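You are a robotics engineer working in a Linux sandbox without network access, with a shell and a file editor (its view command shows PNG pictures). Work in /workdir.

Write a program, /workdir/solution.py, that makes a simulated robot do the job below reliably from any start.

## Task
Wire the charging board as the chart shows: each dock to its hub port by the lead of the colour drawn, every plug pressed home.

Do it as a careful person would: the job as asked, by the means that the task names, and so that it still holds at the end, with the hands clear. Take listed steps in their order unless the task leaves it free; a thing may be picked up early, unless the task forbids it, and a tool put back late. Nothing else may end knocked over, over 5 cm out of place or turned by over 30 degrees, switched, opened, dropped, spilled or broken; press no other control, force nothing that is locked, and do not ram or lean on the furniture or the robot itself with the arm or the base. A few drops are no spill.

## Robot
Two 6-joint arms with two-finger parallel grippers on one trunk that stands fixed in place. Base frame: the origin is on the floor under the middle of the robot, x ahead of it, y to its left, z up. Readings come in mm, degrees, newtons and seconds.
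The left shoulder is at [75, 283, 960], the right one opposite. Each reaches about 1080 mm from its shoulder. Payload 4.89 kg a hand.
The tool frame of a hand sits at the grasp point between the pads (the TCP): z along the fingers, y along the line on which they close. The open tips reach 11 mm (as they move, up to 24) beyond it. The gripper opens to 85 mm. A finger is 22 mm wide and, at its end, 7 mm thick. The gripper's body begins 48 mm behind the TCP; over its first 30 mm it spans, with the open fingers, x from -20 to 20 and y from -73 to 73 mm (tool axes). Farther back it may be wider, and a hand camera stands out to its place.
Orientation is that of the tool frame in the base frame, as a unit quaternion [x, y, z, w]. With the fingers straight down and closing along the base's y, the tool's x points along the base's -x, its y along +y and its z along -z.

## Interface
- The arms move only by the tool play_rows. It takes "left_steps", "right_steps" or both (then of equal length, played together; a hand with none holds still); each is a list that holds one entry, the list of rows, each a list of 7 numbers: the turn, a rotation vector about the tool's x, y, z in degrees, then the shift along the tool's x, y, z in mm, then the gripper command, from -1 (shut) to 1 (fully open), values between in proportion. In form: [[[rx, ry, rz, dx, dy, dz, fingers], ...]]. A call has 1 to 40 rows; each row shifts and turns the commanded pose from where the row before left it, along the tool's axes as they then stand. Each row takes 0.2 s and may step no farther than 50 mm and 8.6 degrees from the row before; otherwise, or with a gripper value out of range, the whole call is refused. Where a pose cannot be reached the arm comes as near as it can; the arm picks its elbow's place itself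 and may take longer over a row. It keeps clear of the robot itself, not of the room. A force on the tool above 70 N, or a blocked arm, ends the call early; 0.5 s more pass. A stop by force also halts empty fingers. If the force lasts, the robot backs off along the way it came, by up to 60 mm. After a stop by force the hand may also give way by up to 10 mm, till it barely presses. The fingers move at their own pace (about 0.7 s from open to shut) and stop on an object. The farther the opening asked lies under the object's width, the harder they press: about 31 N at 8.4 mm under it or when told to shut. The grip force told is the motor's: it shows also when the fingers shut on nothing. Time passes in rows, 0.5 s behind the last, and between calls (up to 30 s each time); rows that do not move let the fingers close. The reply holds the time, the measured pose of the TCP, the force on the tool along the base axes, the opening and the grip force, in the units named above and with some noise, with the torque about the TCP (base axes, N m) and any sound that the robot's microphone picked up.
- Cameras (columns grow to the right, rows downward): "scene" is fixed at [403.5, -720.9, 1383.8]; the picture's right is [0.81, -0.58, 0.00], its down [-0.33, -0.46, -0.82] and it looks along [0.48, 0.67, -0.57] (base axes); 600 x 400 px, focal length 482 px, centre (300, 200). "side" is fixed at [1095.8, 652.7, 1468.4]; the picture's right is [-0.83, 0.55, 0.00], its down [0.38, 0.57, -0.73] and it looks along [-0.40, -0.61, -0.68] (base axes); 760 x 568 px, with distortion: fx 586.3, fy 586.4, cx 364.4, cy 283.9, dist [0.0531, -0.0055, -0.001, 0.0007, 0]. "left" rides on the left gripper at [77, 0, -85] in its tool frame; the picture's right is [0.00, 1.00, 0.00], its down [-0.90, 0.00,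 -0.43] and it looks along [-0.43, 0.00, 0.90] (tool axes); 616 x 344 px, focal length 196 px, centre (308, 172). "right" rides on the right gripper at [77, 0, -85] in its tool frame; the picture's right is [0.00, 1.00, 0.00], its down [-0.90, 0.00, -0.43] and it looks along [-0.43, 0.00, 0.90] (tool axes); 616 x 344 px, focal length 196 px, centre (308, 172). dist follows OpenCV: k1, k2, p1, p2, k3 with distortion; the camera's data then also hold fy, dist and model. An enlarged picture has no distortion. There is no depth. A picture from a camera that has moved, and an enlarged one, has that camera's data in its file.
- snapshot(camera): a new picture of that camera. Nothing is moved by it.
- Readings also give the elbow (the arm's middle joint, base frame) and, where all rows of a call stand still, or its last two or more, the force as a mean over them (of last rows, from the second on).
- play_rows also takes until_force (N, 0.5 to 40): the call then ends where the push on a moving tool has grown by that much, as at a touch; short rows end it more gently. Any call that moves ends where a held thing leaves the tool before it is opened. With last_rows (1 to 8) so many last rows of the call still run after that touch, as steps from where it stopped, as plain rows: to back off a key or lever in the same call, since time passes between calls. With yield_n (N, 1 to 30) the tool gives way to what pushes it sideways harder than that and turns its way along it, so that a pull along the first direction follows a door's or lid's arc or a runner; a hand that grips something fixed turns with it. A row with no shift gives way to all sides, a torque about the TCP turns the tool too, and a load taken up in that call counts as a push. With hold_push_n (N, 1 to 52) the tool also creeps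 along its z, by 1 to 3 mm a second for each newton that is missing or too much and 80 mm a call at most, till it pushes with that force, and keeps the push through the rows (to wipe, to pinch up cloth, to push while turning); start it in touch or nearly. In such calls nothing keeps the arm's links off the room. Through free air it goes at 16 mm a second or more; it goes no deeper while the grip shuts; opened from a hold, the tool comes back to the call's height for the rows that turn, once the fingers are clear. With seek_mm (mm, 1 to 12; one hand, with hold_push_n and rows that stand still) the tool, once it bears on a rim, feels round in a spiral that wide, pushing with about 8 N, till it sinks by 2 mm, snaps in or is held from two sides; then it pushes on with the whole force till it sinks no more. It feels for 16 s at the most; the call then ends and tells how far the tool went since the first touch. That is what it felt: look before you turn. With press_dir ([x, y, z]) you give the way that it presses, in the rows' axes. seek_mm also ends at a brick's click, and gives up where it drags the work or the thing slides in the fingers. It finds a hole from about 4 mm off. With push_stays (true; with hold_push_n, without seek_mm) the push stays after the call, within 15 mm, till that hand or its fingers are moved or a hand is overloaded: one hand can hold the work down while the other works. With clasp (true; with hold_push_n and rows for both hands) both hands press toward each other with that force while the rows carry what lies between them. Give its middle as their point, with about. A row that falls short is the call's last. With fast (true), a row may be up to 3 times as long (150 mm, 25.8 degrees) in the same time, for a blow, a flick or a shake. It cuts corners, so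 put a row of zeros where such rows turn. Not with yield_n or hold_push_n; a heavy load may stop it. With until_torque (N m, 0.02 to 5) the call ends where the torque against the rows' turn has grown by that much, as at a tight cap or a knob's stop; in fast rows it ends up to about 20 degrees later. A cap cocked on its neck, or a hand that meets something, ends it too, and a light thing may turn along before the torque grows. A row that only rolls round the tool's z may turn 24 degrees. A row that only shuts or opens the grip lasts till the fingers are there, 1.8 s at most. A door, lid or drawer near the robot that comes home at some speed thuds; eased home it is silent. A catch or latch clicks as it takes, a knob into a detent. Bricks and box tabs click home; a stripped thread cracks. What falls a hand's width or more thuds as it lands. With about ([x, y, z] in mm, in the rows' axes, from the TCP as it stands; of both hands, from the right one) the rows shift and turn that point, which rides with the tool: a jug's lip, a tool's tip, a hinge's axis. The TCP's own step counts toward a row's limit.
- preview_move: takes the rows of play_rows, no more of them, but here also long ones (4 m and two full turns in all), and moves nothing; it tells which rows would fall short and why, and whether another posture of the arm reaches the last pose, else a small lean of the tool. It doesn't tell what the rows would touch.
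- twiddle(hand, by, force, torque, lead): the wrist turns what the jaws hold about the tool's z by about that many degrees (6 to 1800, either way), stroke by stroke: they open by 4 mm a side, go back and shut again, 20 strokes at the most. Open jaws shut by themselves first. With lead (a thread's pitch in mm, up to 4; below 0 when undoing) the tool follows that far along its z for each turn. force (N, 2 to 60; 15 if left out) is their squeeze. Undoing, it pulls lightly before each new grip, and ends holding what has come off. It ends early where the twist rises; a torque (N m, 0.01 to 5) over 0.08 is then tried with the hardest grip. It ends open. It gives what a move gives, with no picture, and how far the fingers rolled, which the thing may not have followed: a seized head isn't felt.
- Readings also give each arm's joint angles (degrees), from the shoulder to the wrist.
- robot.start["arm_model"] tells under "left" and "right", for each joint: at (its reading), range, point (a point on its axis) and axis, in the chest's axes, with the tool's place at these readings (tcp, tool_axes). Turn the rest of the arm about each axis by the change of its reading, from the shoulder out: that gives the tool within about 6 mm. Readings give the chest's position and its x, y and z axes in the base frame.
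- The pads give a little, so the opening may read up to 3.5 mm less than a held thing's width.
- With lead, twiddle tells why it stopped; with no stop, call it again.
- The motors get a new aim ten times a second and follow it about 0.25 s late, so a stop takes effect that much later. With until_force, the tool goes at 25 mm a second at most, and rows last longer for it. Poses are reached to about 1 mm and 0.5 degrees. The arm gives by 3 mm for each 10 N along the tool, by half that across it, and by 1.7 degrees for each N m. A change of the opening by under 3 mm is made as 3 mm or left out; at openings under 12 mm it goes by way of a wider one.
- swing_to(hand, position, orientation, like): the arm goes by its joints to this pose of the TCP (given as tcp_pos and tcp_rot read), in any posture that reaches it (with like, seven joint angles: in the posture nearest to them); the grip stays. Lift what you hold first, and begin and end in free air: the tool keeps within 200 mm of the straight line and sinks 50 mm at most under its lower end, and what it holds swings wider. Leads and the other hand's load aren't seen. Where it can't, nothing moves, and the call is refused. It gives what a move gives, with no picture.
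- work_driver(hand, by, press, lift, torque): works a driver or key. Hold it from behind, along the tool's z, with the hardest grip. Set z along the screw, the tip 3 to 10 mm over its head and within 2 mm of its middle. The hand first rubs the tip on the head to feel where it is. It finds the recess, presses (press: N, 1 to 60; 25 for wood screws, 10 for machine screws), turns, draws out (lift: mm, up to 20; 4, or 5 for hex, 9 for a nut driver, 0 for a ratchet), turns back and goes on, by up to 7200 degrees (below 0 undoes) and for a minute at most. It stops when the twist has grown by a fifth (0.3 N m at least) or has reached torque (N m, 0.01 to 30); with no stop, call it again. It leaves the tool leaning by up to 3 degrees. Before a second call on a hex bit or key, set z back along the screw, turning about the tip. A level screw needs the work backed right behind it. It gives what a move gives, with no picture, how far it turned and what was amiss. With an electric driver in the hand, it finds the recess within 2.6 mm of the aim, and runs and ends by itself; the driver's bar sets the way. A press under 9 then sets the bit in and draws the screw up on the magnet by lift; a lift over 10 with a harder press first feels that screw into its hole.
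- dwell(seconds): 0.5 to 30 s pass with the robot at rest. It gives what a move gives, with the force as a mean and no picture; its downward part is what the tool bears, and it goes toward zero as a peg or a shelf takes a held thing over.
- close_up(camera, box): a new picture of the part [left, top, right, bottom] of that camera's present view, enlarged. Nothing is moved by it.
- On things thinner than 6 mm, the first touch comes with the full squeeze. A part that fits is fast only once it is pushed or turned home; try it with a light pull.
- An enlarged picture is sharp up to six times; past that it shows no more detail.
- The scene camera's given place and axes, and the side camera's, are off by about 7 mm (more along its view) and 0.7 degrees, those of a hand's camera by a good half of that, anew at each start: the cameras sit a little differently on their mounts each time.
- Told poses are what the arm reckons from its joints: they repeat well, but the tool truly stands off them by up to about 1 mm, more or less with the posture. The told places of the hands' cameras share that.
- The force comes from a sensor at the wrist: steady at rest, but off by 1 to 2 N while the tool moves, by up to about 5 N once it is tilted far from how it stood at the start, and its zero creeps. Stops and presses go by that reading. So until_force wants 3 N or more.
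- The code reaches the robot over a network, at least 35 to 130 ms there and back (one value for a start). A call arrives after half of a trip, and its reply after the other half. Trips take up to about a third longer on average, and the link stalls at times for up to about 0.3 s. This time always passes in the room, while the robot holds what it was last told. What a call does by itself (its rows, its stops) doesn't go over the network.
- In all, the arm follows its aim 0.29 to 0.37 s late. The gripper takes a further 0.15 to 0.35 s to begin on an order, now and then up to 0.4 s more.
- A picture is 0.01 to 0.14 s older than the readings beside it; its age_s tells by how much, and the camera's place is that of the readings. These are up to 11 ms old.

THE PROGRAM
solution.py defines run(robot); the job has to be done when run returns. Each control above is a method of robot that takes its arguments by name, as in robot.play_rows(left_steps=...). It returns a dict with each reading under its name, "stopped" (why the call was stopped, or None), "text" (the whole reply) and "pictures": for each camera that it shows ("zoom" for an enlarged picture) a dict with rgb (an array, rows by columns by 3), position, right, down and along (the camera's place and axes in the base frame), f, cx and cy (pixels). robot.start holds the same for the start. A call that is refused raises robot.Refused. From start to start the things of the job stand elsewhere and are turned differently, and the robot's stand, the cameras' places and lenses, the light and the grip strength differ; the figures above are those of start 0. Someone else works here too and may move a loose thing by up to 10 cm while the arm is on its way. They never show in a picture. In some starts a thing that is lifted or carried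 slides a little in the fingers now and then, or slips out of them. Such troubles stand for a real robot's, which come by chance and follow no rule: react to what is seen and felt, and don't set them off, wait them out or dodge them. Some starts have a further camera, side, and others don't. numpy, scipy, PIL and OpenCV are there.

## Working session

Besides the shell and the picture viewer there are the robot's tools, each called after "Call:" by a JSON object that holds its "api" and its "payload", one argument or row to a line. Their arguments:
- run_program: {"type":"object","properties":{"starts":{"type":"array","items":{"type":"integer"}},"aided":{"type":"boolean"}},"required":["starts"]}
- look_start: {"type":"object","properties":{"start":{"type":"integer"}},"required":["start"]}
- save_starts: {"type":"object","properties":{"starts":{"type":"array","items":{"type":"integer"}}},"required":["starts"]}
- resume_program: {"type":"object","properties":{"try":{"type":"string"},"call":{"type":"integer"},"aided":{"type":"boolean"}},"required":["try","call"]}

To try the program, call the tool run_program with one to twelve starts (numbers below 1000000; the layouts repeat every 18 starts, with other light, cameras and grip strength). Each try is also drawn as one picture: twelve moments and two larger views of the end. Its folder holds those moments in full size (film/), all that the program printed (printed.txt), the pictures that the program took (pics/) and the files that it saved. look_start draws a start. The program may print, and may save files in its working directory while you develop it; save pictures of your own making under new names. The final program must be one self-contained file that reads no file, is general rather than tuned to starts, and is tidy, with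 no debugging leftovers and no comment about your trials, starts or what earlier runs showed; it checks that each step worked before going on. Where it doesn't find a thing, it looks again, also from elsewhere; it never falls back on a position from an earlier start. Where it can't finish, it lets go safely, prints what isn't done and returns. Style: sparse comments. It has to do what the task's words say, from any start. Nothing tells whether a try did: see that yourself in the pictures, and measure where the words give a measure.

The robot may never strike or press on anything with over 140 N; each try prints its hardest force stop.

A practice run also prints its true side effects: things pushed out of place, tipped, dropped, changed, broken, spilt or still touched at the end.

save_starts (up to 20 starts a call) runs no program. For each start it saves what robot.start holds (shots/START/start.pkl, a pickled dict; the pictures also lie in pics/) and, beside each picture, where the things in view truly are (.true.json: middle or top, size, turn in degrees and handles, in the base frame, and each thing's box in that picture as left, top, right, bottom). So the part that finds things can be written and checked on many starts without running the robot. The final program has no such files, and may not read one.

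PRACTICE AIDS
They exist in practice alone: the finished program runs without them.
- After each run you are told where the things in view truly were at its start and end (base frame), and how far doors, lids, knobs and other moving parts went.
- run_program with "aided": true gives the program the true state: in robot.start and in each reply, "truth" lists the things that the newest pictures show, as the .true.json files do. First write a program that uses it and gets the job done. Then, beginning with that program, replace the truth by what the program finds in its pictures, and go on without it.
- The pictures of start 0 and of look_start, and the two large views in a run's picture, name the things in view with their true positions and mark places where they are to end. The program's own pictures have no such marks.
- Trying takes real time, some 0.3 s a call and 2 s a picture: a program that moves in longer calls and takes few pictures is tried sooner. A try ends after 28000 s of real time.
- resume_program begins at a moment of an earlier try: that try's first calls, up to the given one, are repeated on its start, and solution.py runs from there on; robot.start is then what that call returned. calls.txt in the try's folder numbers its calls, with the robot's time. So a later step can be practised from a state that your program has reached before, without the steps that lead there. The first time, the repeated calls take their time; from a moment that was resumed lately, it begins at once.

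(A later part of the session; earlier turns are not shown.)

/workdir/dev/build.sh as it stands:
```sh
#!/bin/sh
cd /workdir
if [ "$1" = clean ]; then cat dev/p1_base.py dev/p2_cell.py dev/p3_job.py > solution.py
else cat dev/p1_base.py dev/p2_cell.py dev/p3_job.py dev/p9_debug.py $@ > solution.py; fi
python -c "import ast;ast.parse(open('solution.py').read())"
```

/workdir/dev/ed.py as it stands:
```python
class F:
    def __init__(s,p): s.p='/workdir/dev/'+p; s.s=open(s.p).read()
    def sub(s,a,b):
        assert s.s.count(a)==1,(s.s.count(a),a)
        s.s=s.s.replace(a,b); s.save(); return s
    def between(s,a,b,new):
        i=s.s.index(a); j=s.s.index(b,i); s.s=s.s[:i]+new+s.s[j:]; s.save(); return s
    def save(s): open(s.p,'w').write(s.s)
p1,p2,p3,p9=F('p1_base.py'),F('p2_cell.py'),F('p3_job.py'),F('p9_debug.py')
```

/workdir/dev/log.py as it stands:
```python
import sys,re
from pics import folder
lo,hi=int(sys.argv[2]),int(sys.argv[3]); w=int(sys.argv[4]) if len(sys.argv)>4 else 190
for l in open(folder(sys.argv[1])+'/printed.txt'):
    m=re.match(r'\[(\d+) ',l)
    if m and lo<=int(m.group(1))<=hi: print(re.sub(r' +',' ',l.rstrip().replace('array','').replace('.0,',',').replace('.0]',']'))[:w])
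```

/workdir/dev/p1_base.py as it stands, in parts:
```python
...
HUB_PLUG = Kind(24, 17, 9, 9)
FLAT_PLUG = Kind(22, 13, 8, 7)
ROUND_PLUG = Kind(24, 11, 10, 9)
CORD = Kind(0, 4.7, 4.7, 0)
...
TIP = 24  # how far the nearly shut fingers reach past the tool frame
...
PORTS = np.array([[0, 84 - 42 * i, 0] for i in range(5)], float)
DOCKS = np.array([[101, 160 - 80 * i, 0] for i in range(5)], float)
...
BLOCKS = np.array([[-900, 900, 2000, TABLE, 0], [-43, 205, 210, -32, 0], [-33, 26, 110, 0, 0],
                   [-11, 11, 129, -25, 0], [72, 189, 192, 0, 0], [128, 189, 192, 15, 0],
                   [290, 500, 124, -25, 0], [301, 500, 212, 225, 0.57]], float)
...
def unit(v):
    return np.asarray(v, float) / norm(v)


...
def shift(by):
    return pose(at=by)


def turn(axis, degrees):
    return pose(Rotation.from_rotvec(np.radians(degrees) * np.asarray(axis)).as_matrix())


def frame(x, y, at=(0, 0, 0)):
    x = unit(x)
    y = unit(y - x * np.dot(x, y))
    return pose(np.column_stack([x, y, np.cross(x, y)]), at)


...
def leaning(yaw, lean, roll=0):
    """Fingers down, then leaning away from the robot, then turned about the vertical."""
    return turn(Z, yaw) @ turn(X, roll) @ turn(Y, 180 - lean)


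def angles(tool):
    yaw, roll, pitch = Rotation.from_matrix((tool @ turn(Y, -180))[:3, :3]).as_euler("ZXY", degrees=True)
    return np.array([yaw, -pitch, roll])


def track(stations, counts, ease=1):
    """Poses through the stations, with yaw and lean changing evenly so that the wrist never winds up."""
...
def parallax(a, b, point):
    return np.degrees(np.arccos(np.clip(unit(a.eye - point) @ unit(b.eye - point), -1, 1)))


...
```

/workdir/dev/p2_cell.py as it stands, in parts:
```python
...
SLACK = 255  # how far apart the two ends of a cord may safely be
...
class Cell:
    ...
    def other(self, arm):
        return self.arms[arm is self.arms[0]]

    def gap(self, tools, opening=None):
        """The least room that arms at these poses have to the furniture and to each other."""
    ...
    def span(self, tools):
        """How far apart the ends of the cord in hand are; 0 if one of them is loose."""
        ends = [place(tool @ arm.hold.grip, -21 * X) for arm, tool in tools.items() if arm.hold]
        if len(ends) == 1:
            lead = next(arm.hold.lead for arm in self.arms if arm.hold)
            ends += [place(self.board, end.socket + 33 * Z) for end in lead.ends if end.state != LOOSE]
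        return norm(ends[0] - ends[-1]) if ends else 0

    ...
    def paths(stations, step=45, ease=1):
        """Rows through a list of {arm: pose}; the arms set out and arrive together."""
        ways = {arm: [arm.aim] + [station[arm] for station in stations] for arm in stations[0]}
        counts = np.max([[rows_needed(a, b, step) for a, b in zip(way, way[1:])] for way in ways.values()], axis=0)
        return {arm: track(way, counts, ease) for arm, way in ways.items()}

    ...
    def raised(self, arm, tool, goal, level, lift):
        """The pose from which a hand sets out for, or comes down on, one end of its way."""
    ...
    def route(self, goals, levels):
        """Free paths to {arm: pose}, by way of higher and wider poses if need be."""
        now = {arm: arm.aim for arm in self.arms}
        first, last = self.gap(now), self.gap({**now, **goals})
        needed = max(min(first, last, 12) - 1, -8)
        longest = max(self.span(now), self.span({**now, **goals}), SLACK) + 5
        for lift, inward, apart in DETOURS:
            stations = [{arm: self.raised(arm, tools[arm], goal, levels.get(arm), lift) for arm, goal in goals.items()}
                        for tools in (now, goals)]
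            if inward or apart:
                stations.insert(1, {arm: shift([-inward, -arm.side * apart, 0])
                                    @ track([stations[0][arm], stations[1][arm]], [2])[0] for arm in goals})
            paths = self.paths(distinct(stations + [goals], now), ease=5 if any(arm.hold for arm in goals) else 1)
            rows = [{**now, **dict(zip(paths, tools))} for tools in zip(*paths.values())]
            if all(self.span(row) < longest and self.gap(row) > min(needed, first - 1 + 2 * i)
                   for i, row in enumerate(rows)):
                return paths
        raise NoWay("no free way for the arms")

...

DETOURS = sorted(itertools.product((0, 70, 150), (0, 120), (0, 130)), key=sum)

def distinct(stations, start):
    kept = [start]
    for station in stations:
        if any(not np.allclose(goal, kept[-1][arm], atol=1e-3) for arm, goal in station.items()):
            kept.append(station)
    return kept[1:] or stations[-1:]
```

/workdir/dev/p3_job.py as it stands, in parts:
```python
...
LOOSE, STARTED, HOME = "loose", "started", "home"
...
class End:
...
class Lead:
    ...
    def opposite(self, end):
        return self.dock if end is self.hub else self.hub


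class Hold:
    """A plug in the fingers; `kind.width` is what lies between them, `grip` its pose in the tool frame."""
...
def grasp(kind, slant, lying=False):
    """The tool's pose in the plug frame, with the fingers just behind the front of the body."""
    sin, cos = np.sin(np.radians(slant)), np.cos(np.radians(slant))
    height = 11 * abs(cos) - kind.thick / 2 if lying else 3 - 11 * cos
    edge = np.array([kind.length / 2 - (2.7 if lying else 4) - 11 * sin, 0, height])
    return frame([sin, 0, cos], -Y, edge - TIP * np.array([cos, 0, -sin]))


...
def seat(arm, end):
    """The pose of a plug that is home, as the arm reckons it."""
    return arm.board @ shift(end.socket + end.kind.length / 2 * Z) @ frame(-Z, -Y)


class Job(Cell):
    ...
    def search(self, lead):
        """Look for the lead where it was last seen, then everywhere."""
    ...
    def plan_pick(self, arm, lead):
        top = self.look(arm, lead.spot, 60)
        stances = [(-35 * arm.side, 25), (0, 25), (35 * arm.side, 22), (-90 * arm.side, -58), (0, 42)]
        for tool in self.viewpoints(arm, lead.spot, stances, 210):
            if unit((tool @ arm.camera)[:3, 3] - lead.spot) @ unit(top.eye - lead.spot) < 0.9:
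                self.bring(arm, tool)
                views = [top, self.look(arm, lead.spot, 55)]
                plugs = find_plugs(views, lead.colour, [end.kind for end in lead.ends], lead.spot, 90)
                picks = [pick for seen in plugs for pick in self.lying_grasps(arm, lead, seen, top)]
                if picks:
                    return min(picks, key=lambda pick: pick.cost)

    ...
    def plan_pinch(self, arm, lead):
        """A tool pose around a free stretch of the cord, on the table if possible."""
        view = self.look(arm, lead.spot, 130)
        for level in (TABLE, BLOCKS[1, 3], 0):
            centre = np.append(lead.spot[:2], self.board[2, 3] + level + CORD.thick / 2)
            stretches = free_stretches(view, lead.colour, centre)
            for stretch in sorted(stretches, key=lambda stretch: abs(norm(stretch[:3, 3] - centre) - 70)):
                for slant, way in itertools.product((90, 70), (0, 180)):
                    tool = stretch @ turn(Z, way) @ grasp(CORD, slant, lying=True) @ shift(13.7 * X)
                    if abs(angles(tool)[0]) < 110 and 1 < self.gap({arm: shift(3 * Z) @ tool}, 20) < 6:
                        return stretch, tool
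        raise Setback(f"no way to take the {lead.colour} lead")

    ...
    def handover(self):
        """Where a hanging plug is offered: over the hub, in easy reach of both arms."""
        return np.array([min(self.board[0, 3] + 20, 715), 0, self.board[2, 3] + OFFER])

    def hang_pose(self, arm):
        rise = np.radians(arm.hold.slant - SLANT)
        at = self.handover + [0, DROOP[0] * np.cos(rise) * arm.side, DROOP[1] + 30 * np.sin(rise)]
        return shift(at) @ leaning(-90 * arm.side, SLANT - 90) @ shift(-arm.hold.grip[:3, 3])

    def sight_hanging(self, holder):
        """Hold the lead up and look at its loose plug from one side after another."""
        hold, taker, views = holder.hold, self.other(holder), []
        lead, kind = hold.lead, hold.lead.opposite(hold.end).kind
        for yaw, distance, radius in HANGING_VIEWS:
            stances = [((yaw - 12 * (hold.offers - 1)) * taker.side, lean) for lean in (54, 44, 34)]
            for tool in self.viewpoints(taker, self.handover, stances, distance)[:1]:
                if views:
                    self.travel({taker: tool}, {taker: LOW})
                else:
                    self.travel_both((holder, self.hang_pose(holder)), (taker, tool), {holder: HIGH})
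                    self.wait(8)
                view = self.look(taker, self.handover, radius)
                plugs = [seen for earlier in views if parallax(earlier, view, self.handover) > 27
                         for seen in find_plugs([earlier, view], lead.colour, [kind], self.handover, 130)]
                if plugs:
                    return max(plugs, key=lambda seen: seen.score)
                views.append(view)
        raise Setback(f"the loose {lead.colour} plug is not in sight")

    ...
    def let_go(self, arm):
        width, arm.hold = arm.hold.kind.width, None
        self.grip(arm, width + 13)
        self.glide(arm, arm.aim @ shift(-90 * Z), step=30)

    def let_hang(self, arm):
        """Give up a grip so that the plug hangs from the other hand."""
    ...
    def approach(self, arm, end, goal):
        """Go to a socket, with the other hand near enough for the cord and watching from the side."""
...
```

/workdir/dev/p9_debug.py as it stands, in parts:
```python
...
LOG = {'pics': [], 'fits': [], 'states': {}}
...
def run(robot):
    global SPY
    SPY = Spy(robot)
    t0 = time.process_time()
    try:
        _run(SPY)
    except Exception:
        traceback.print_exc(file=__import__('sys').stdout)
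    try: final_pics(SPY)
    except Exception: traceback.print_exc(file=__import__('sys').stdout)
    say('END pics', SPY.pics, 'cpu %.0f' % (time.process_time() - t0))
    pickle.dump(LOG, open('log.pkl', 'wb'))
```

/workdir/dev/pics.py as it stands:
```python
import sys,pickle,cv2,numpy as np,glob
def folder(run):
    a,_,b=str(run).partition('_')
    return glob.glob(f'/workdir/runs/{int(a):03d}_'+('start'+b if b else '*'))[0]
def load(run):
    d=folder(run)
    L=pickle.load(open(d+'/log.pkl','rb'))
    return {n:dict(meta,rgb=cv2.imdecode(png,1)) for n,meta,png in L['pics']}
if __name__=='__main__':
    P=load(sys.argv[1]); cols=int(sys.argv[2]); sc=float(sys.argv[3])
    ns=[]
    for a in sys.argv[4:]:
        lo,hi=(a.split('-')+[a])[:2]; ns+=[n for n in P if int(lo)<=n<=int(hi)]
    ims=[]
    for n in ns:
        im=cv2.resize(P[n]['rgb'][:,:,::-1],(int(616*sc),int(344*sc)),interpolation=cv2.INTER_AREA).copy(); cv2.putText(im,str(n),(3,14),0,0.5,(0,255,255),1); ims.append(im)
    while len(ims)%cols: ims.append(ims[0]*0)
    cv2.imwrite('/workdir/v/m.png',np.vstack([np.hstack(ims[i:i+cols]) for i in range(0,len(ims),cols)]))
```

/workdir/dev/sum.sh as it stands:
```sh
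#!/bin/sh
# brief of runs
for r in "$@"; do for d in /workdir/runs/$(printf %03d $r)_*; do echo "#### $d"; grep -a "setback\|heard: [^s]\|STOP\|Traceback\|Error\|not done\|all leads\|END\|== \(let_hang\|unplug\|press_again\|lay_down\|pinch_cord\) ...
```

```bash
cd /workdir && python - <<'E'
exec(open('dev/ed.py').read())
p3.sub('''                for slant, way in itertools.product((90, 70), (0, 180)):
                    tool = stretch @ turn(Z, way) @ grasp(CORD, slant, lying=True) @ shift(13.7 * X)
''','''                for yaw in (0, 180):
                    tool = stretch @ shift((TIP - CORD.thick / 2) * Z) @ leaning(yaw, 0)
''')
p3.sub('''            if unit((tool @ arm.camera)[:3, 3] - lead.spot) @ unit(top.eye - lead.spot) < 0.9:''','''            if parallax((tool @ arm.camera)[:3, 3], top.eye, lead.spot) > 26:''')
p3.sub("parallax(earlier, view, self.handover) > 27","parallax(earlier.eye, view.eye, self.handover) > 26")
p1.sub("unit(a.eye - point) @ unit(b.eye - point), -1, 1","unit(a - point) @ unit(b - point), -1, 1")
E
dev/build.sh; cat > dev/t32.py <<'E'
exec(open('/workdir/dev/h.py').read())
class R: pass
B=pickle.load(open('/workdir/dev/boards.pkl','rb'))
class Dry(Job):
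    def play(s,paths,**o):
        for a,p in paths.items(): a.aim=a.tool=p[-1]
        return False
CH={'red':(1,0,FLAT_PLUG),'green':(0,1,ROUND_PLUG),'blue':(4,2,FLAT_PLUG),'orange':(2,3,ROUND_PLUG),'purple':(3,4,FLAT_PLUG)}
from multiprocessing import Pool
def one(i):
    r=R(); r.start=pickle.load(open(f'shots/{i}/start.pkl','rb'))
    J=Dry(r); J.blocks=BLOCKS; J.board=B[i]; out=[]
    for col,(p,d,k) in CH.items():
      for holder in J.arms:
        for first in (0,1):
          for slant,tyaw in ((35,20),(35,65),(35,110),(76,65)):
            lead=Lead(col,End(HUB_PLUG,PORTS[p]),End(k,DOCKS[d])); taker=J.other(holder)
            for a in J.arms: a.hold=None; a.board=J.board; a.spread=0
            e=lead.ends[first]; o=lead.opposite(e)
            holder.hold=Hold(lead,e,e.kind,inv(grasp(e.kind,slant,True)))
            holder.aim=holder.tool=J.hang_pose(holder)
            plug=shift(J.handover)@turn(Z,tyaw*taker.side)@frame(-Z,-Y)
            taker.aim=taker.tool=plug@grasp(o.kind,35); taker.hold=Hold(lead,o,o.kind,inv(grasp(o.kind,35)))
            stage='start'
            try:
                if J.gap({a:a.aim for a in J.arms})<10: out.append((col,holder.name,first,slant,tyaw,'gap'))
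                if slant>50:
                    stage='swap'; J.let_hang(holder); continue
                da=next(a for a in J.arms if a.hold.end is lead.dock); ha=J.other(da)
                stage='dock'; J.approach(da,lead.dock,shift(22*Z)@seat(da,lead.dock)@inv(da.hold.grip))
                save=[(a,a.aim,a.hold) for a in J.arms]
                if tyaw==65:
                    for g in J.arms:
                        stage='hang '+g.name; J.let_hang(g)
                        for a,t,h in save: a.aim=a.tool=t; a.hold=h; a.spread=0
                da.aim=da.tool=seat(da,lead.dock)@inv(da.hold.grip); lead.dock.state=HOME; J.let_go(da)
                stage='hub'; J.approach(ha,lead.hub,shift(22*Z)@seat(ha,lead.hub)@inv(ha.hold.grip))
            except Setback as ex: out.append((col,holder.name,first,slant,tyaw,stage,str(ex)[:8]))
    return i,out
with Pool(8) as P:
    for i,out in P.map(one,range(18)): print(i,B[i][:2,3],len(out),out[:8])
E
nproc; time OMP_NUM_THREADS=1 python dev/t32.py
```

```text
2
0 [755.63  -9.04] 26 [('red', 'right', 0, 35, 20, 'dock', 'no free '), ('red', 'right', 0, 35, 65, 'dock', 'no free '), ('red', 'right', 0, 35, 110, 'dock', 'no free '), ('red', 'left', 0, 35, 65, 'hang right', 'no free '), ('red', 'left', 1, 35, 65, 'hang left', 'no free '), ('green', 'right', 0, 35, 20, 'dock', 'no free '), ('green', 'right', 0, 35, 65, 'dock', 'no free '), ('green', 'right', 0, 35, 110, 'dock', 'no free ')]
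1 [660.44  91.87] 0 []
2 [713.7   45.98] 14 [('red', 'right', 0, 35, 20, 'dock', 'no free '), ('red', 'right', 0, 35, 65, 'dock', 'no free '), ('red', 'right', 0, 35, 110, 'dock', 'no free '), ('red', 'left', 1, 35, 65, 'hang left', 'no free '), ('green', 'right', 0, 35, 65, 'hang left', 'no free '), ('green', 'left', 1, 35, 65, 'hang left', 'no free '), ('blue', 'right', 0, 35, 65, 'hang left', 'no free '), ('blue', 'left', 0, 35, 65, 'hang right', 'no free ')]
3 [712.67  36.18] 14 [('red', 'right', 0, 35, 20, 'dock', 'no free '), ('red', 'right', 0, 35, 65, 'dock', 'no free '), ('red', 'right', 0, 35, 110, 'dock', 'no free '), ('red', 'left', 1, 35, 65, 'hang left', 'no free '), ('green', 'right', 0, 35, 65, 'hang left', 'no free '), ('green', 'left', 1, 35, 65, 'hang left', 'no free '), ('blue', 'right', 0, 35, 65, 'hang left', 'no free '), ('blue', 'left', 0, 35, 65, 'hang right', 'no free ')]
4 [667.37  -8.91] 0 []
5 [663.92 -67.85] 0 []
6 [721.48 -62.19] 18 [('red', 'right', 0, 35, 65, 'hang left', 'no free '), ('red', 'left', 0, 35, 65, 'hang right', 'no free '), ('red', 'left', 1, 35, 65, 'hang left', 'no free '), ('green', 'right', 0, 35, 65, 'hang left', 'no free '), ('green', 'right', 1, 35, 65, 'hang right', 'no free '), ('green', 'left', 0, 35, 65, 'hang right', 'no free '), ('green', 'left', 1, 35, 65, 'hang left', 'no free '), ('blue', 'right', 0, 35, 65, 'hang left', 'no free ')]
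7 [658.88 -61.3 ] 0 []
8 [662.44  36.54] 0 []
9 [564.45 -99.95] 0 []
10 [611.2   -7.77] 0 []
11 [ 713.1  -105.15] 23 [('red', 'right', 0, 35, 65, 'hang left', 'no free '), ('red', 'left', 0, 35, 65, 'hang right', 'no free '), ('red', 'left', 1, 35, 65, 'hang left', 'no free '), ('green', 'right', 0, 35, 65, 'hang left', 'no free '), ('green', 'right', 1, 35, 65, 'hang right', 'no free '), ('green', 'left', 0, 35, 65, 'hang right', 'no free '), ('blue', 'right', 0, 35, 65, 'hang left', 'no free '), ('blue', 'right', 1, 35, 65, 'hang right', 'no free ')]
12 [ 613.63 -106.97] 0 []
13 [662.57  40.84] 0 []
14 [609.61  90.26] 0 []
15 [662.01  -9.55] 0 []
16 [664.    -3.52] 0 []
17 [568.77 -26.9 ] 0 []
real	5m7.961s
user	10m3.319s
sys	0m0.330s
```

```bash
cd /workdir && cat > dev/t33.py <<'E'
src=open('/workdir/dev/t32.py').read().split('with Pool')[0]
exec(src)
import collections
i=0
r=R(); r.start=pickle.load(open(f'shots/{i}/start.pkl','rb'))
J=Dry(r); J.blocks=BLOCKS; J.board=B[i]
_route=Job.route
def route(self,goals,levels):
    try: return _route(self,goals,levels)
    except NoWay:
        now={a:a.aim for a in self.arms}
        print('NoWay',{a.name:(now[a][:3,3],angles(now[a]),g[:3,3],angles(g)) for a,g in goals.items()},'gap',self.gap(now),self.gap({**now,**goals}),'span',self.span(now),self.span({**now,**goals}))
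        for lift,inward,apart in DETOURS[:5]:
            stations = [{arm: self.raised(arm, tools[arm], goal, levels.get(arm), lift) for arm, goal in goals.items()} for tools in (now, goals)]
            if inward or apart:
                stations.insert(1, {arm: shift([-inward, -arm.side * apart, 0]) @ track([stations[0][arm], stations[1][arm]], [2])[0] for arm in goals})
            paths = self.paths(distinct(stations + [goals], now), ease=5)
            rows = [{**now, **dict(zip(paths, tools))} for tools in zip(*paths.values())]
            print('  ',lift,inward,apart,'gap',[int(self.gap(r)) for r in rows],'span',int(max(self.span(r) for r in rows)))
        raise
Dry.route=route
for col,hi,first,what in (('red',0,0,'dock'),('red',1,0,'hang0'),('red',1,1,'hang1')):
    p,d,k=CH[col]; holder=J.arms[hi]
    lead=Lead(col,End(HUB_PLUG,PORTS[p]),End(k,DOCKS[d])); taker=J.other(holder)
    for a in J.arms: a.hold=None; a.board=J.board; a.spread=0
    e=lead.ends[first]; o=lead.opposite(e)
    holder.hold=Hold(lead,e,e.kind,inv(grasp(e.kind,35,True))); holder.aim=holder.tool=J.hang_pose(holder)
    plug=shift(J.handover)@turn(Z,65*taker.side)@frame(-Z,-Y)
    taker.aim=taker.tool=plug@grasp(o.kind,35); taker.hold=Hold(lead,o,o.kind,inv(grasp(o.kind,35)))
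    print('=====',col,hi,first,what)
    try:
        da=next(a for a in J.arms if a.hold.end is lead.dock)
        J.approach(da,lead.dock,shift(22*Z)@seat(da,lead.dock)@inv(da.hold.grip))
        if what!='dock': J.let_hang(J.arms[int(what[-1])])
    except Setback: pass
E
python dev/t33.py
```

```text
===== red 0 0 dock
NoWay {'left': (array([ 711.72,    7.03, 1003.37]), array([-65.,  35.,   0.]), array([850.93, 149.74, 836.37]), array([-0.74, 35.  ,  0.  ])), 'right': (array([ 715.  ,   48.33, 1309.68]), array([-90., -55.,  -0.]), array([825.91, -37.39, 922.93]), array([80., 50., -0.]))} gap 46.91837405954618 26.0 span 289.36482163525 196.93507695888022
   0 0 0 gap [46, 45, 45, 43, -18, -18, -18, -18, -18, -18, -18, -18, -18, -18, -18, 41, 41, 39, 41, 43, 42, 46, 56, 68, 78, 83, 85, 76, 58, 42, 31, 26] span 286
   70 0 0 gap [46, 44, 42, 40, -18, -18, -18, -18, -18, -18, -18, -18, -18, -18, -18, -18, -18, -18, 38, 37, 38, 41, 42, 47, 56, 68, 78, 84, 86, 85, 83, 68, 46, 33, 26] span 289
   0 120 0 gap [46, 45, 45, 43, 41, -18, -18, -18, -18, -18, -18, 38, 35, 34, 36, 41, 41, 40, 39, 42, 42, 42, 48, 58, 70, 79, 84, 85, 77, 58, 42, 31, 26] span 286
   0 0 130 gap [48, 53, 61, 71, -18, -18, -18, -18, -18, -18, -18, -18, -18, 158, 158, 158, 157, 153, 149, 146, 143, 138, 134, 129, 125, 116, 106, 96, 76, 58, 42, 31, 26] span 338
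   150 0 0 gap [45, 42, 38, 35, 34, 33, 32, -18, -18, -18, -18, -18, -18, -18, -18, -18, -18, -18, -18, -18, -18, -18, 32, 31, 33, 39, 47, 57, 67, 76, 84, 87, 88, 86, 83, 80, 67, 46, 33, 26] span 296
NoWay {'right': (array([ 715.  ,   48.33, 1309.68]), array([-90., -55.,  -0.]), array([825.91, -37.39, 922.93]), array([80., 50., -0.]))} gap 26.000000000000114 26.000000000000114 span 486.8419367826462 196.93507695888013
   0 0 0 gap [26, 26, 26, 26, -18, -18, -18, -18, -18, -18, -18, -18, -18, -18, -18, 26, 26, 26, 26, 26, 26, 26, 26, 26, 26, 26, 26, 26, 26, 26] span 484
   70 0 0 gap [26, 26, 26, 26, -18, -18, -18, -18, -18, -18, -18, -18, -18, -18, -18, -18, -18, -18, 26, 26, 26, 26, 26, 26, 26, 26, 26, 26, 26, 26, 26, 26, 26] span 533
   0 120 0 gap [26, 26, 26, 26, 26, -18, -18, -18, -18, -18, -18, 26, 26, 26, 26, 26, 26, 26, 26, 26, 26, 26, 26, 26, 26, 26, 26, 26, 26, 26, 26] span 484
   0 0 130 gap [26, 26, 26, 26, -18, -18, -18, -18, -18, -18, -18, -18, -18, 26, 26, 26, 26, 26, 26, 26, 26, 26, 26, 26, 26, 26, 26, 26, 26, 26, 26] span 484
   150 0 0 gap [26, 26, 26, 26, 26, 26, 26, -18, -18, -18, -18, -18, -18, -18, -18, -18, -18, -18, -18, -18, -18, -18, 26, 26, 26, 26, 26, 26, 26, 26, 26, 26, 26, 26, 26, 26, 26, 26] span 632
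===== red 1 0 hang0
NoWay {'right': (array([ 711.72,   -7.03, 1003.37]), array([65., 35.,  0.]), array([850.93, 149.74, 836.37]), array([-0.74, 35.  ,  0.  ])), 'left': (array([ 715.  ,  -48.33, 1309.68]), array([ 90., -55.,   0.]), array([824.96, 336.34, 924.23]), array([-80.,  50.,   0.]))} gap 46.91837405954618 26.0 span 289.36482163525 197.40332681414404
   0 0 0 gap [46, 45, 45, 43, -18, -18, -18, -18, -18, -18, -18, -18, 34, 35, 38, 41, 40, 38, 39, 42, 41, 45, 55, 67, 76, 81, 83, 76, 58, 42, 31, 26] span 286
   70 0 0 gap [46, 44, 42, 40, -13, -18, -18, -18, -18, -18, -18, -18, -18, -18, -18, -18, 38, 41, 41, 40, 42, 43, 42, 46, 54, 66, 80, 86, 88, 86, 82, 71, 48, 33, 26] span 289
   0 120 0 gap [46, 45, 45, 43, 41, -10, -18, -18, 53, 50, 43, 38, 35, 34, 36, 41, 41, 39, 38, 40, 41, 41, 47, 57, 68, 77, 82, 83, 77, 58, 42, 31, 26] span 286
   0 0 130 gap [48, 53, 61, 71, -18, -18, -18, -18, -18, -18, -18, 158, 158, 158, 158, 155, 153, 151, 148, 145, 142, 138, 133, 129, 124, 114, 104, 94, 76, 58, 42, 31, 26] span 337
   150 0 0 gap [45, 42, 38, 35, 34, 33, 31, -18, -18, -18, -18, -18, -18, -18, -18, -18, -18, -18, -18, -12, 28, 34, 35, 37, 42, 41, 46, 54, 66, 80, 91, 94, 94, 90, 84, 80, 71, 48, 33, 26] span 296
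NoWay {'left': (array([824.96, 336.34, 924.23]), array([-80.,  50.,   0.]), array([ 715.  ,  -48.33, 1309.68]), array([ 90., -55.,   0.])), 'right': (array([850.93, 149.74, 836.37]), array([-0.74, 35.  ,  0.  ]), array([ 711.12,   -6.72, 1028.37]), array([60., 35.,  0.]))} gap 26.000000000000114 33.83991562159727 span 197.40332681414395 264.68282906150165
   0 0 0 gap [31, 42, 58, 77, 83, 81, 76, 67, 54, 43, 37, 36, 36, 33, 32, 34, 33, 28, 25, -18, -18, -18, -18, -18, -18, -18, -18, 32, 33, 34, 33, 33] span 264
   70 0 0 gap [33, 48, 71, 82, 86, 88, 86, 80, 66, 53, 43, 38, 38, 39, 34, 33, 34, 33, -18, -18, -18, -18, -18, -18, -18, -18, -18, -18, -18, -13, 26, 28, 30, 32, 33] span 264
   0 120 0 gap [31, 42, 58, 77, 83, 82, 77, 68, 56, 45, 38, 36, 37, 33, 32, 34, 33, 31, 26, 25, 25, 28, 34, 40, -18, -18, -10, 32, 32, 33, 34, 33, 33] span 264
   0 0 130 gap [31, 42, 58, 77, 94, 104, 114, 125, 133, 138, 143, 148, 153, 157, 158, 158, 158, 158, 158, 158, 158, -18, -18, -18, -18, -18, -18, -18, 60, 48, 41, 36, 33] span 332
   150 0 0 gap [33, 48, 71, 80, 84, 90, 94, 94, 91, 81, 66, 53, 43, 37, 36, 34, 29, 28, 26, -12, -18, -18, -18, -18, -18, -18, -18, -18, -18, -18, -18, -18, 10, 11, 12, 15, 21, 27, 31, 33] span 272
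===== red 1 1 hang1
NoWay {'right': (array([825.91, -37.39, 922.93]), array([80., 50., -0.]), array([ 715.  ,   47.03, 1299.16]), array([-90., -55.,  -0.])), 'left': (array([839.91, 149.88, 835.07]), array([-0.74, 35.  ,  0.  ]), array([ 705.61,   16.26, 1027.07]), array([-60.,  35.,  -0.]))} gap 24.699999999999932 39.41340462807146 span 203.86037077734724 264.6828290615015
   0 0 0 gap [31, 44, 64, 81, 88, 87, 82, 69, 56, 46, 41, 40, 41, 37, 36, 36, -18, -18, -18, -18, -18, -18, -18, -18, -18, -18, -18, 39, 38, 39, 39, 39] span 264
   70 0 0 gap [33, 50, 73, 84, 88, 89, 87, 82, 69, 56, 46, 40, 39, 40, 36, 35, -18, -18, -18, -18, -18, -18, -18, -18, -18, -18, -18, -18, -18, 28, 31, 33, 35, 38, 39] span 264
   0 120 0 gap [31, 44, 64, 82, 88, 87, 83, 71, 58, 48, 42, 41, 40, 38, 36, 36, 36, 36, 31, 28, 27, -18, -18, -18, -18, -18, -18, 40, 38, 38, 39, 39, 39] span 264
   0 0 130 gap [31, 44, 64, 81, 99, 109, 119, 128, 137, 142, 146, 150, 154, 158, 158, 158, 158, 158, 158, -18, -18, -18, -18, -18, -18, -18, -18, -18, 68, 55, 47, 42, 39] span 332
   150 0 0 gap [33, 49, 72, 81, 84, 88, 91, 90, 87, 81, 70, 57, 47, 39, 36, 34, 31, -18, -18, -18, -18, -18, -18, -18, -18, -18, -18, -18, -18, -18, -18, -18, 14, 16, 19, 26, 32, 36, 39] span 268
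```

```bash
cd /workdir && python - <<'E'
exec(open('dev/ed.py').read())
p3.sub("min(self.board[0, 3] + 20, 715)","min(self.board[0, 3] + 20, 700)")
p2.sub("longest = max(self.span(now), self.span({**now, **goals}), SLACK) + 5","longest = max(self.span(now), np.clip(self.span({**now, **goals}), SLACK, SLACK + 20)) + 5")
p2.sub('''                stations.insert(1, {arm: shift([-inward, -arm.side * apart, 0])
                                    @ track([stations[0][arm], stations[1][arm]], [2])[0] for arm in goals})
''','''                stations[1:1] = [{arm: shift([-inward, -arm.side * apart, 0])
                                  @ track([stations[0][arm], stations[1][arm]], [4])[quarter] for arm in goals}
                                 for quarter in (0, 2)]
''')
p2.sub("DETOURS = sorted(itertools.product((0, 70, 150), (0, 120), (0, 130)), key=sum)","DETOURS = sorted(itertools.product((0, 70, 150), (0, 60, 120, 190), (0, 130)), key=sum)")
E
sed -i 's/with Pool(8)/with Pool(2)/; s/range(18)): print/[0,2,6,11]): print/' dev/t32.py; time OMP_NUM_THREADS=1 python dev/t32.py
```

```text
0 [755.63  -9.04] 0 []
2 [713.7   45.98] 0 []
6 [721.48 -62.19] 0 []
11 [ 713.1  -105.15] 3 [('purple', 'right', 0, 35, 20, 'dock', 'no free '), ('purple', 'right', 0, 35, 65, 'dock', 'no free '), ('purple', 'right', 0, 35, 110, 'dock', 'no free ')]
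real	1m2.646s
user	1m51.512s
sys	0m0.124s
```

```bash
cd /workdir && cat dev/resume.py && python dev/resume.py 23_11 241 && tail -12 solution.py | cut -c1-200
```

```text
"""python dev/resume.py RUN CALL [extra.py] : build solution.py that goes on from the saved state"""
import sys,pickle,glob,base64,subprocess
from pics import folder
run,call=sys.argv[1],int(sys.argv[2])
L=pickle.load(open(folder(run)+'/log.pkl','rb'))
code=f'''
import base64
STATE = pickle.loads(base64.b64decode({base64.b64encode(L["states"][call])!r}))
def _run(robot):
    robot.n = {call}
    job = load_state(robot, STATE)
    try:
        for arm in job.arms:
            if arm.hold: job.wire(arm.hold.lead)
        job.wire_all()
    except (Setback, robot.Refused) as trouble:
        print(trouble)
    job.finish()
'''
open('/workdir/dev/_resume.py','w').write(code)
subprocess.run(['/workdir/dev/build.sh','dev/_resume.py',*sys.argv[3:]])
import base64
STATE = pickle.loads(base64.b64decode(b'gASVUQwAAAAAAAB9lCiMBWJvYXJklIwWbnVtcHkuX2NvcmUubXVsdGlhcnJheZSMDF9yZWNvbnN0cnVjdJSTlIwFbnVtcHmUjAduZGFycmF5lJOUSwCFlEMBYpSHlFKUKEsBSwRLBIaUaAWMBWR0eXBllJOUjAJm
def _run(robot):
    robot.n = 241
    job = load_state(robot, STATE)
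    try:
        for arm in job.arms:
            if arm.hold: job.wire(arm.hold.lead)
        job.wire_all()
    except (Setback, robot.Refused) as trouble:
        print(trouble)
    job.finish()
```

Call:
{"api": "resume_program", "payload": {
  "try": "023_start11",
  "call": 241
}}

```text
start 11: the program ran to its end; ended at 694 s after 76 calls; force stops 0; side effects: none; picture: runs/024_start11/film.png
truly, at the start (base frame, mm): red lead middle [647.0, -482.0, 742.0]; red plug middle [596.0, -399.0, 744.0], turned 19.0 degrees; red plug middle [636.0, -385.0, 744.0], turned 19.0 degrees; green lead middle [657.0, 276.0, 743.0]; green plug middle [620.0, 186.0, 744.0], turned 170.0 degrees; green plug middle [661.0, 177.0, 745.0], turned 172.0 degrees; blue lead middle [779.0, -461.0, 742.0]; blue plug middle [784.0, -364.0, 744.0], turned -16.0 degrees; blue plug middle [825.0, -376.0, 744.0], turned -16.0 degrees; orange lead middle [953.0, 151.0, 742.0]; orange plug middle [935.0, 55.0, 744.0], turned -178.0 degrees; orange plug middle [977.0, 56.0, 745.0], turned -178.0 degrees; purple lead middle [711.0, 302.0, 743.0]; purple plug middle [728.0, 210.0, 744.0], turned -157.0 degrees; purple plug middle [767.0, 220.0, 744.0], turned -156.0 degrees
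truly, at the end (base frame, mm): red lead middle [799.0, -43.0, 838.0]; red plug middle [714.0, -68.0, 796.0], turned 90.0 degrees; red plug middle [815.0, 50.0, 796.0], turned -90.0 degrees; green lead middle [782.0, -37.0, 871.0]; green plug middle [714.0, -26.0, 796.0], turned 91.0 degrees; green plug middle [815.0, -30.0, 796.0], turned -90.0 degrees; blue lead middle [756.0, -138.0, 820.0]; blue plug middle [714.0, -194.0, 796.0], turned 90.0 degrees; blue plug middle [815.0, -110.0, 796.0], turned -90.0 degrees; orange lead middle [784.0, -125.0, 853.0]; orange plug middle [714.0, -110.0, 796.0], turned -89.0 degrees; orange plug middle [815.0, -190.0, 796.0], turned 91.0 degrees; purple lead middle [797.0, -180.0, 851.0]; purple plug middle [714.0, -152.0, 796.0], turned 91.0 degrees; purple plug middle [815.0, -270.0, 796.0], turned -90.0 degrees
3 -0.74  0.  ] F [0.6, -0.9, 1.2] tip [ 0.01  0.07 -4.29]
[295 663s]    ~ heard: snap
[295 663s]   push 22 True nudge 0 tool [804.9 -30.3 814.7] err [-2.13 -0.94  0.  ] F [1.4, -0.3, 1.7] tip [ 0.18 -0.13 -9.07]
[297 666s] == plug_in left green
[300 672s]   socket [ 0. 84.  0.] off [1.3  0.17 0.  ] score 0.87
[301 672s]   socket [ 0. 84.  0.] off [-0.5  -0.16  0.  ] score 0.54
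[301 672s]   fit 2 green 17 moved [ 1.48  0.43  1.52  0.   -2.31  0.05] score 0.86 cov 1.00 [713.03 -26.67 814.47] tilt 2.0 []
[301 672s]    left open 16.8 43.3 grip [-1.07 -1.39 25.35] slant 52.5 front 8.7 fit True
[304 676s]   push 11 True nudge [-0.1  -0.44  0.  ] tool [692.  -26.2 813.8] err [0.32 0.6  0.  ] F [1.2, -1.4, -0.4] tip [-0.07 -0.24 -4.5 ]
[305 678s]    ~ heard: snap
[305 678s]   push 22 True nudge 0 tool [691.9 -25.9 809.1] err [0.22 0.9  0.  ] F [-0.6, -2.8, 1.2] tip [-0.23 -0.01 -9.23]
[307 680s] == inspect
[309 684s]   fit 1 red 13 moved [ 0.26 -0.02 -0.09 -0.26 -0.51 -0.28] score 0.85 cov 1.00
[309 684s]   proud red [101. 160.   0.] -0.26
[309 684s]   fit 1 green 11 moved [ 0.32 -0.32 -0.01  0.33 -0.05  1.25] score 0.66 cov 1.00
[309 684s]   proud green [101.  80.   0.] -0.31
[311 688s]   fit 1 red 17 moved [ 0.2  -0.85 -0.1  -0.06 -0.5   1.04] score 0.88 cov 1.00
[311 688s]   proud red [ 0. 42.  0.] -0.2
[311 688s]   fit 1 green 17 moved [ 0.34 -0.44 -0.02 -0.42 -0.14  0.39] score 0.85 cov 1.00
[311 688s]   proud green [ 0. 84.  0.] -0.34
[311 688s]   fit 1 orange 17 moved [ 0.24 -0.75  0.   -0.28  0.02  0.3 ] score 0.86 cov 1.00
[311 688s]   proud orange [0. 0. 0.] -0.24
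[311 688s]   fit 1 purple 17 moved [ 0.1  -0.22 -0.21  0.08 -0.96 -0.64] score 0.84 cov 1.00
[311 688s]   proud purple [  0. -42.   0.] -0.09
[313 690s]   fit 1 blue 17 moved [ 0.3  -0.55 -0.1   0.22 -0.51  0.58] score 0.90 cov 1.00
[313 690s]   proud blue [  0. -84.   0.] -0.3
[315 692s]   fit 1 orange 11 moved [-0.17 -0.   -0.11  0.09 -0.51 -0.15] score 0.66 cov 1.00
[315 692s]   proud orange [101. -80.   0.] 0.17
[315 692s]   fit 1 blue 13 moved [ 0.8   0.09 -0.06  0.09 -0.28  0.34] score 0.53 cov 1.00
[315 692s]   proud blue [101.   0.   0.] -0.8
[315 692s]   fit 1 purple 13 moved [ 0.36 -0.29 -0.   -0.05  0.02  0.41] score 0.74 cov 1.00
[315 692s]   proud purple [ 101. -160.    0.] -0.36
[315 692s] inspected [('red', 'home', 'home'), ('orange', 'home', 'home'), ('green', 'home', 'home'), ('blue', 'home', 'home'), ('purple', 'home', 'home')]
all leads are home
[317 694s] END pics 26 cpu 10
```

```bash
cd /workdir; python dev/log.py 24 241 297 200; python dev/pics.py 24 4 0.5 241-292
```

```text
[241 536s] == pick_up green
[246 544s] find_plugs [] []
[248 547s] find_plugs [] []
[250 550s] find_plugs [] []
[252 555s] find_plugs [(11, ([648.96, 224.61, 744.47]), 11, ([-0. , 0.1]), 0.72, 0.7), (17, ([629.49, 226.5 , 746. ]), -20, ([0.05, 0.05]), 0.62, 0.8)] []
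[254 561s] find_plugs [(11, ([649.01, 224.79, 743.49]), -166, ([-0.03, 0.9 ]), 0.66, 1.0)] []
[254 561s] == pinch_cord green
[256 566s] pinch [636.14 301.26 740.97] tool [636.14 301.26 762.62] [96. -0. 0.]
[259 571s] push 4 True nudge [ 1.1 -0.04 -0. ] tool [635.8 302. 763.6] err [-1.44 0.78 0. ] F [-0.4, 0.3, 0.5]
[260 573s] == lay_down left green
[263 587s] push 4 False nudge 0 tool [771.5 199.8 765.4] err [-0.86 1.5 1.01] F [4.5, -1.7, 1.3] tip [ 59.4 207.55 -30.03]
[265 590s] == pick_up green
[270 594s] find_plugs [(17, ([784.1 , 267.47, 743.75]), -126, ([-0. , -0.03]), 0.83, 1.0)] []
[270 594s] pick hub cost 3.5 slant 50 open 30.9 width 17 roll -0.00 tool [-44.44 -39.87 0.02]
[272 599s] fit 1 green 17 moved [-0.33 -0.08 -0.01 -0. -0.01 -0.37] score 1.00 cov 1.00
[274 602s] push 4 True nudge [ 1.1 -1.23 -0. ] tool [794.4 257.6 764.8] err [-1.4 1.72 0. ] F [-1.8, 1, 1.6]
[276 604s] fit 1 green 17 moved [-0.47 0.96 -0. -0. 0.01 -0.04] score 0.83 cov 0.98
[276 604s] left open 17.1 43.6 grip [-3.18 -0.96 25.57] slant 50.1 front 9.9 fit True
[277 606s] == take_hanging left green
[282 624s] find_plugs [(11, ([707.39, -9.03, 992.77]), -27, ([-0.94, 0.33]), 0.9, 1.0)] []
[284 628s] fit 1 green 11 moved [ 0.01 0.25 0.09 -1.72 0.01 0.04] score 0.87 cov 0.99
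[287 631s] fit 1 green 11 moved [ 0. -0.48 -0.11 -0. 0.02 0.01] score 0.98 cov 0.97
[287 631s] right open 11.1 44.0 grip [ 2.42 0.48 20.65] slant 35.0 front 7.7 fit True
[287 631s] == plug_in right green
[290 657s] socket [101. 80. 0.] off [0.98 0.14 0. ] score 0.99
[291 657s] socket [101. 80. 0.] off [ 0.54 -2.21 0. ] score 0.98
[291 657s] fit 2 green 11 moved [-0.1 0.45 0.73 -0. -0.35 -0.04] score 0.88 cov 0.97 [811.17 -31.54 819.97] tilt 0.6 []
[291 657s] right open 10.8 43.6 grip [ 2.96 0.03 20.15] slant 35.3 front 7.8 fit True
[294 661s] push 11 True nudge [ 0.1 -0.1 0. ] tool [804.8 -30.1 819.5] err [-2.23 -0.74 0. ] F [0.6, -0.9, 1.2] tip [ 0.01 0.07 -4.29]
[295 663s] ~ heard: snap
[295 663s] push 22 True nudge 0 tool [804.9 -30.3 814.7] err [-2.13 -0.94 0. ] F [1.4, -0.3, 1.7] tip [ 0.18 -0.13 -9.07]
[297 666s] == plug_in left green
```

View /workdir/v/m.png

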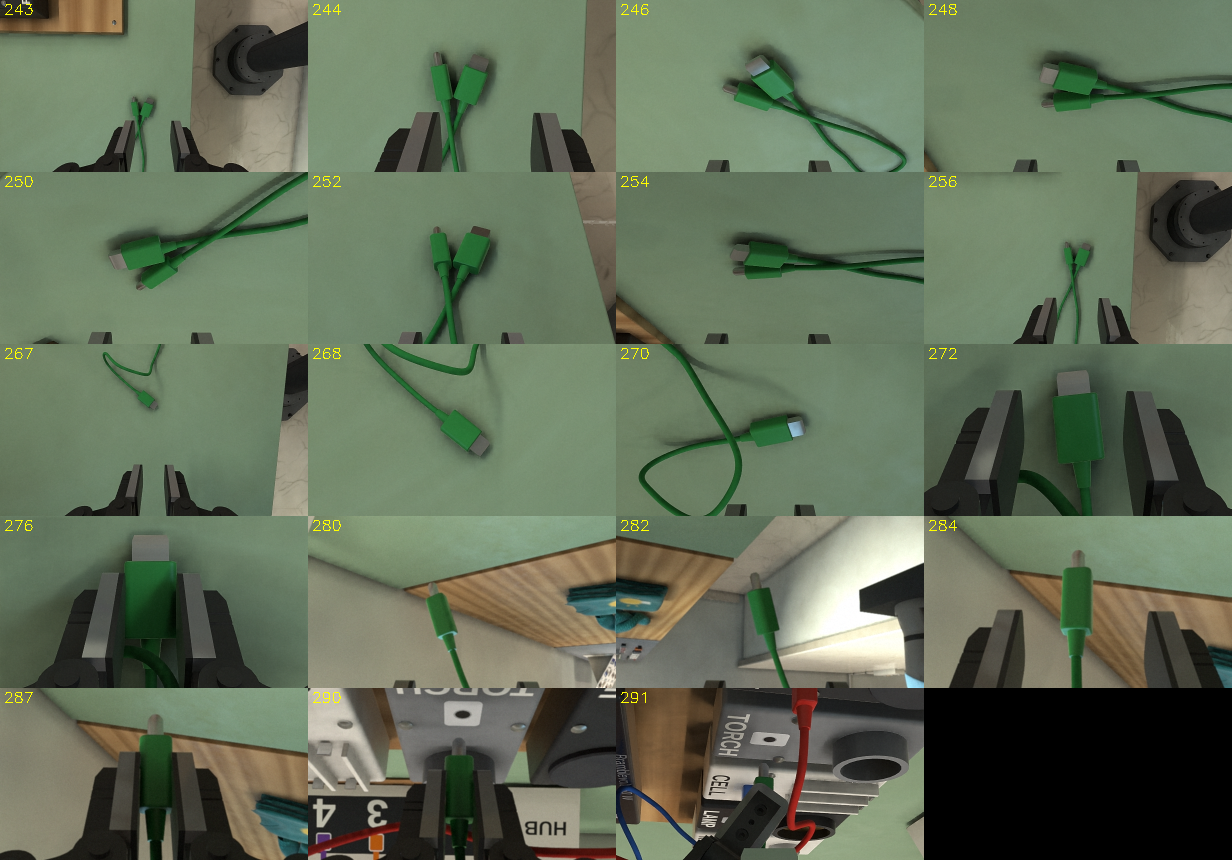

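```bash
cd /workdir && cat dev/log.py && grep -n "printed" dev/*.py dev/*.sh | grep -v "^dev/t" | cut -c1-120; python - <<'E'
exec(open('dev/ed.py').read())
p9.sub('''    t0 = time.process_time()
''','''    t0 = time.process_time()
    import sys, re
    real, sys.stdout = sys.stdout, open('log.txt', 'w', buffering=1)
''')
p9.sub('''    pickle.dump(LOG, open('log.pkl', 'wb'))
''','''    pickle.dump(LOG, open('log.pkl', 'wb'))
    sys.stdout.close(); sys.stdout = real
    for l in open('log.txt'):
        if re.search(r'setback|heard: [^s]|STOP|Error|not done|all leads|giving up|END|== (let_hang|unplug|press_again|lay_down|pinch_cord)|reach', l): print(l.rstrip()[:130])
''')
E
sed -i 's/printed\.txt/log.txt/g' dev/log.py dev/sum.sh dev/h.py; for d in runs/*; do [ -f $d/log.txt ] || cp $d/printed.txt $d/log.txt; done; dev/build.sh
```

```text
import sys,re
from pics import folder
lo,hi=int(sys.argv[2]),int(sys.argv[3]); w=int(sys.argv[4]) if len(sys.argv)>4 else 190
for l in open(folder(sys.argv[1])+'/printed.txt'):
    m=re.match(r'\[(\d+) ',l)
    if m and lo<=int(m.group(1))<=hi: print(re.sub(r' +',' ',l.rstrip().replace('array','').replace('.0,',',').replace('.0]',']'))[:w])
dev/h.py:16:    t=open(folder(run)+'/printed.txt').read(); F={};B={}
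dev/log.py:4:for l in open(folder(sys.argv[1])+'/printed.txt'):
dev/sum.sh:3:for r in "$@"; do for d in /workdir/runs/$(printf %03d $r)_*; do echo "#### $d"; grep -a "setback\|heard: [
```

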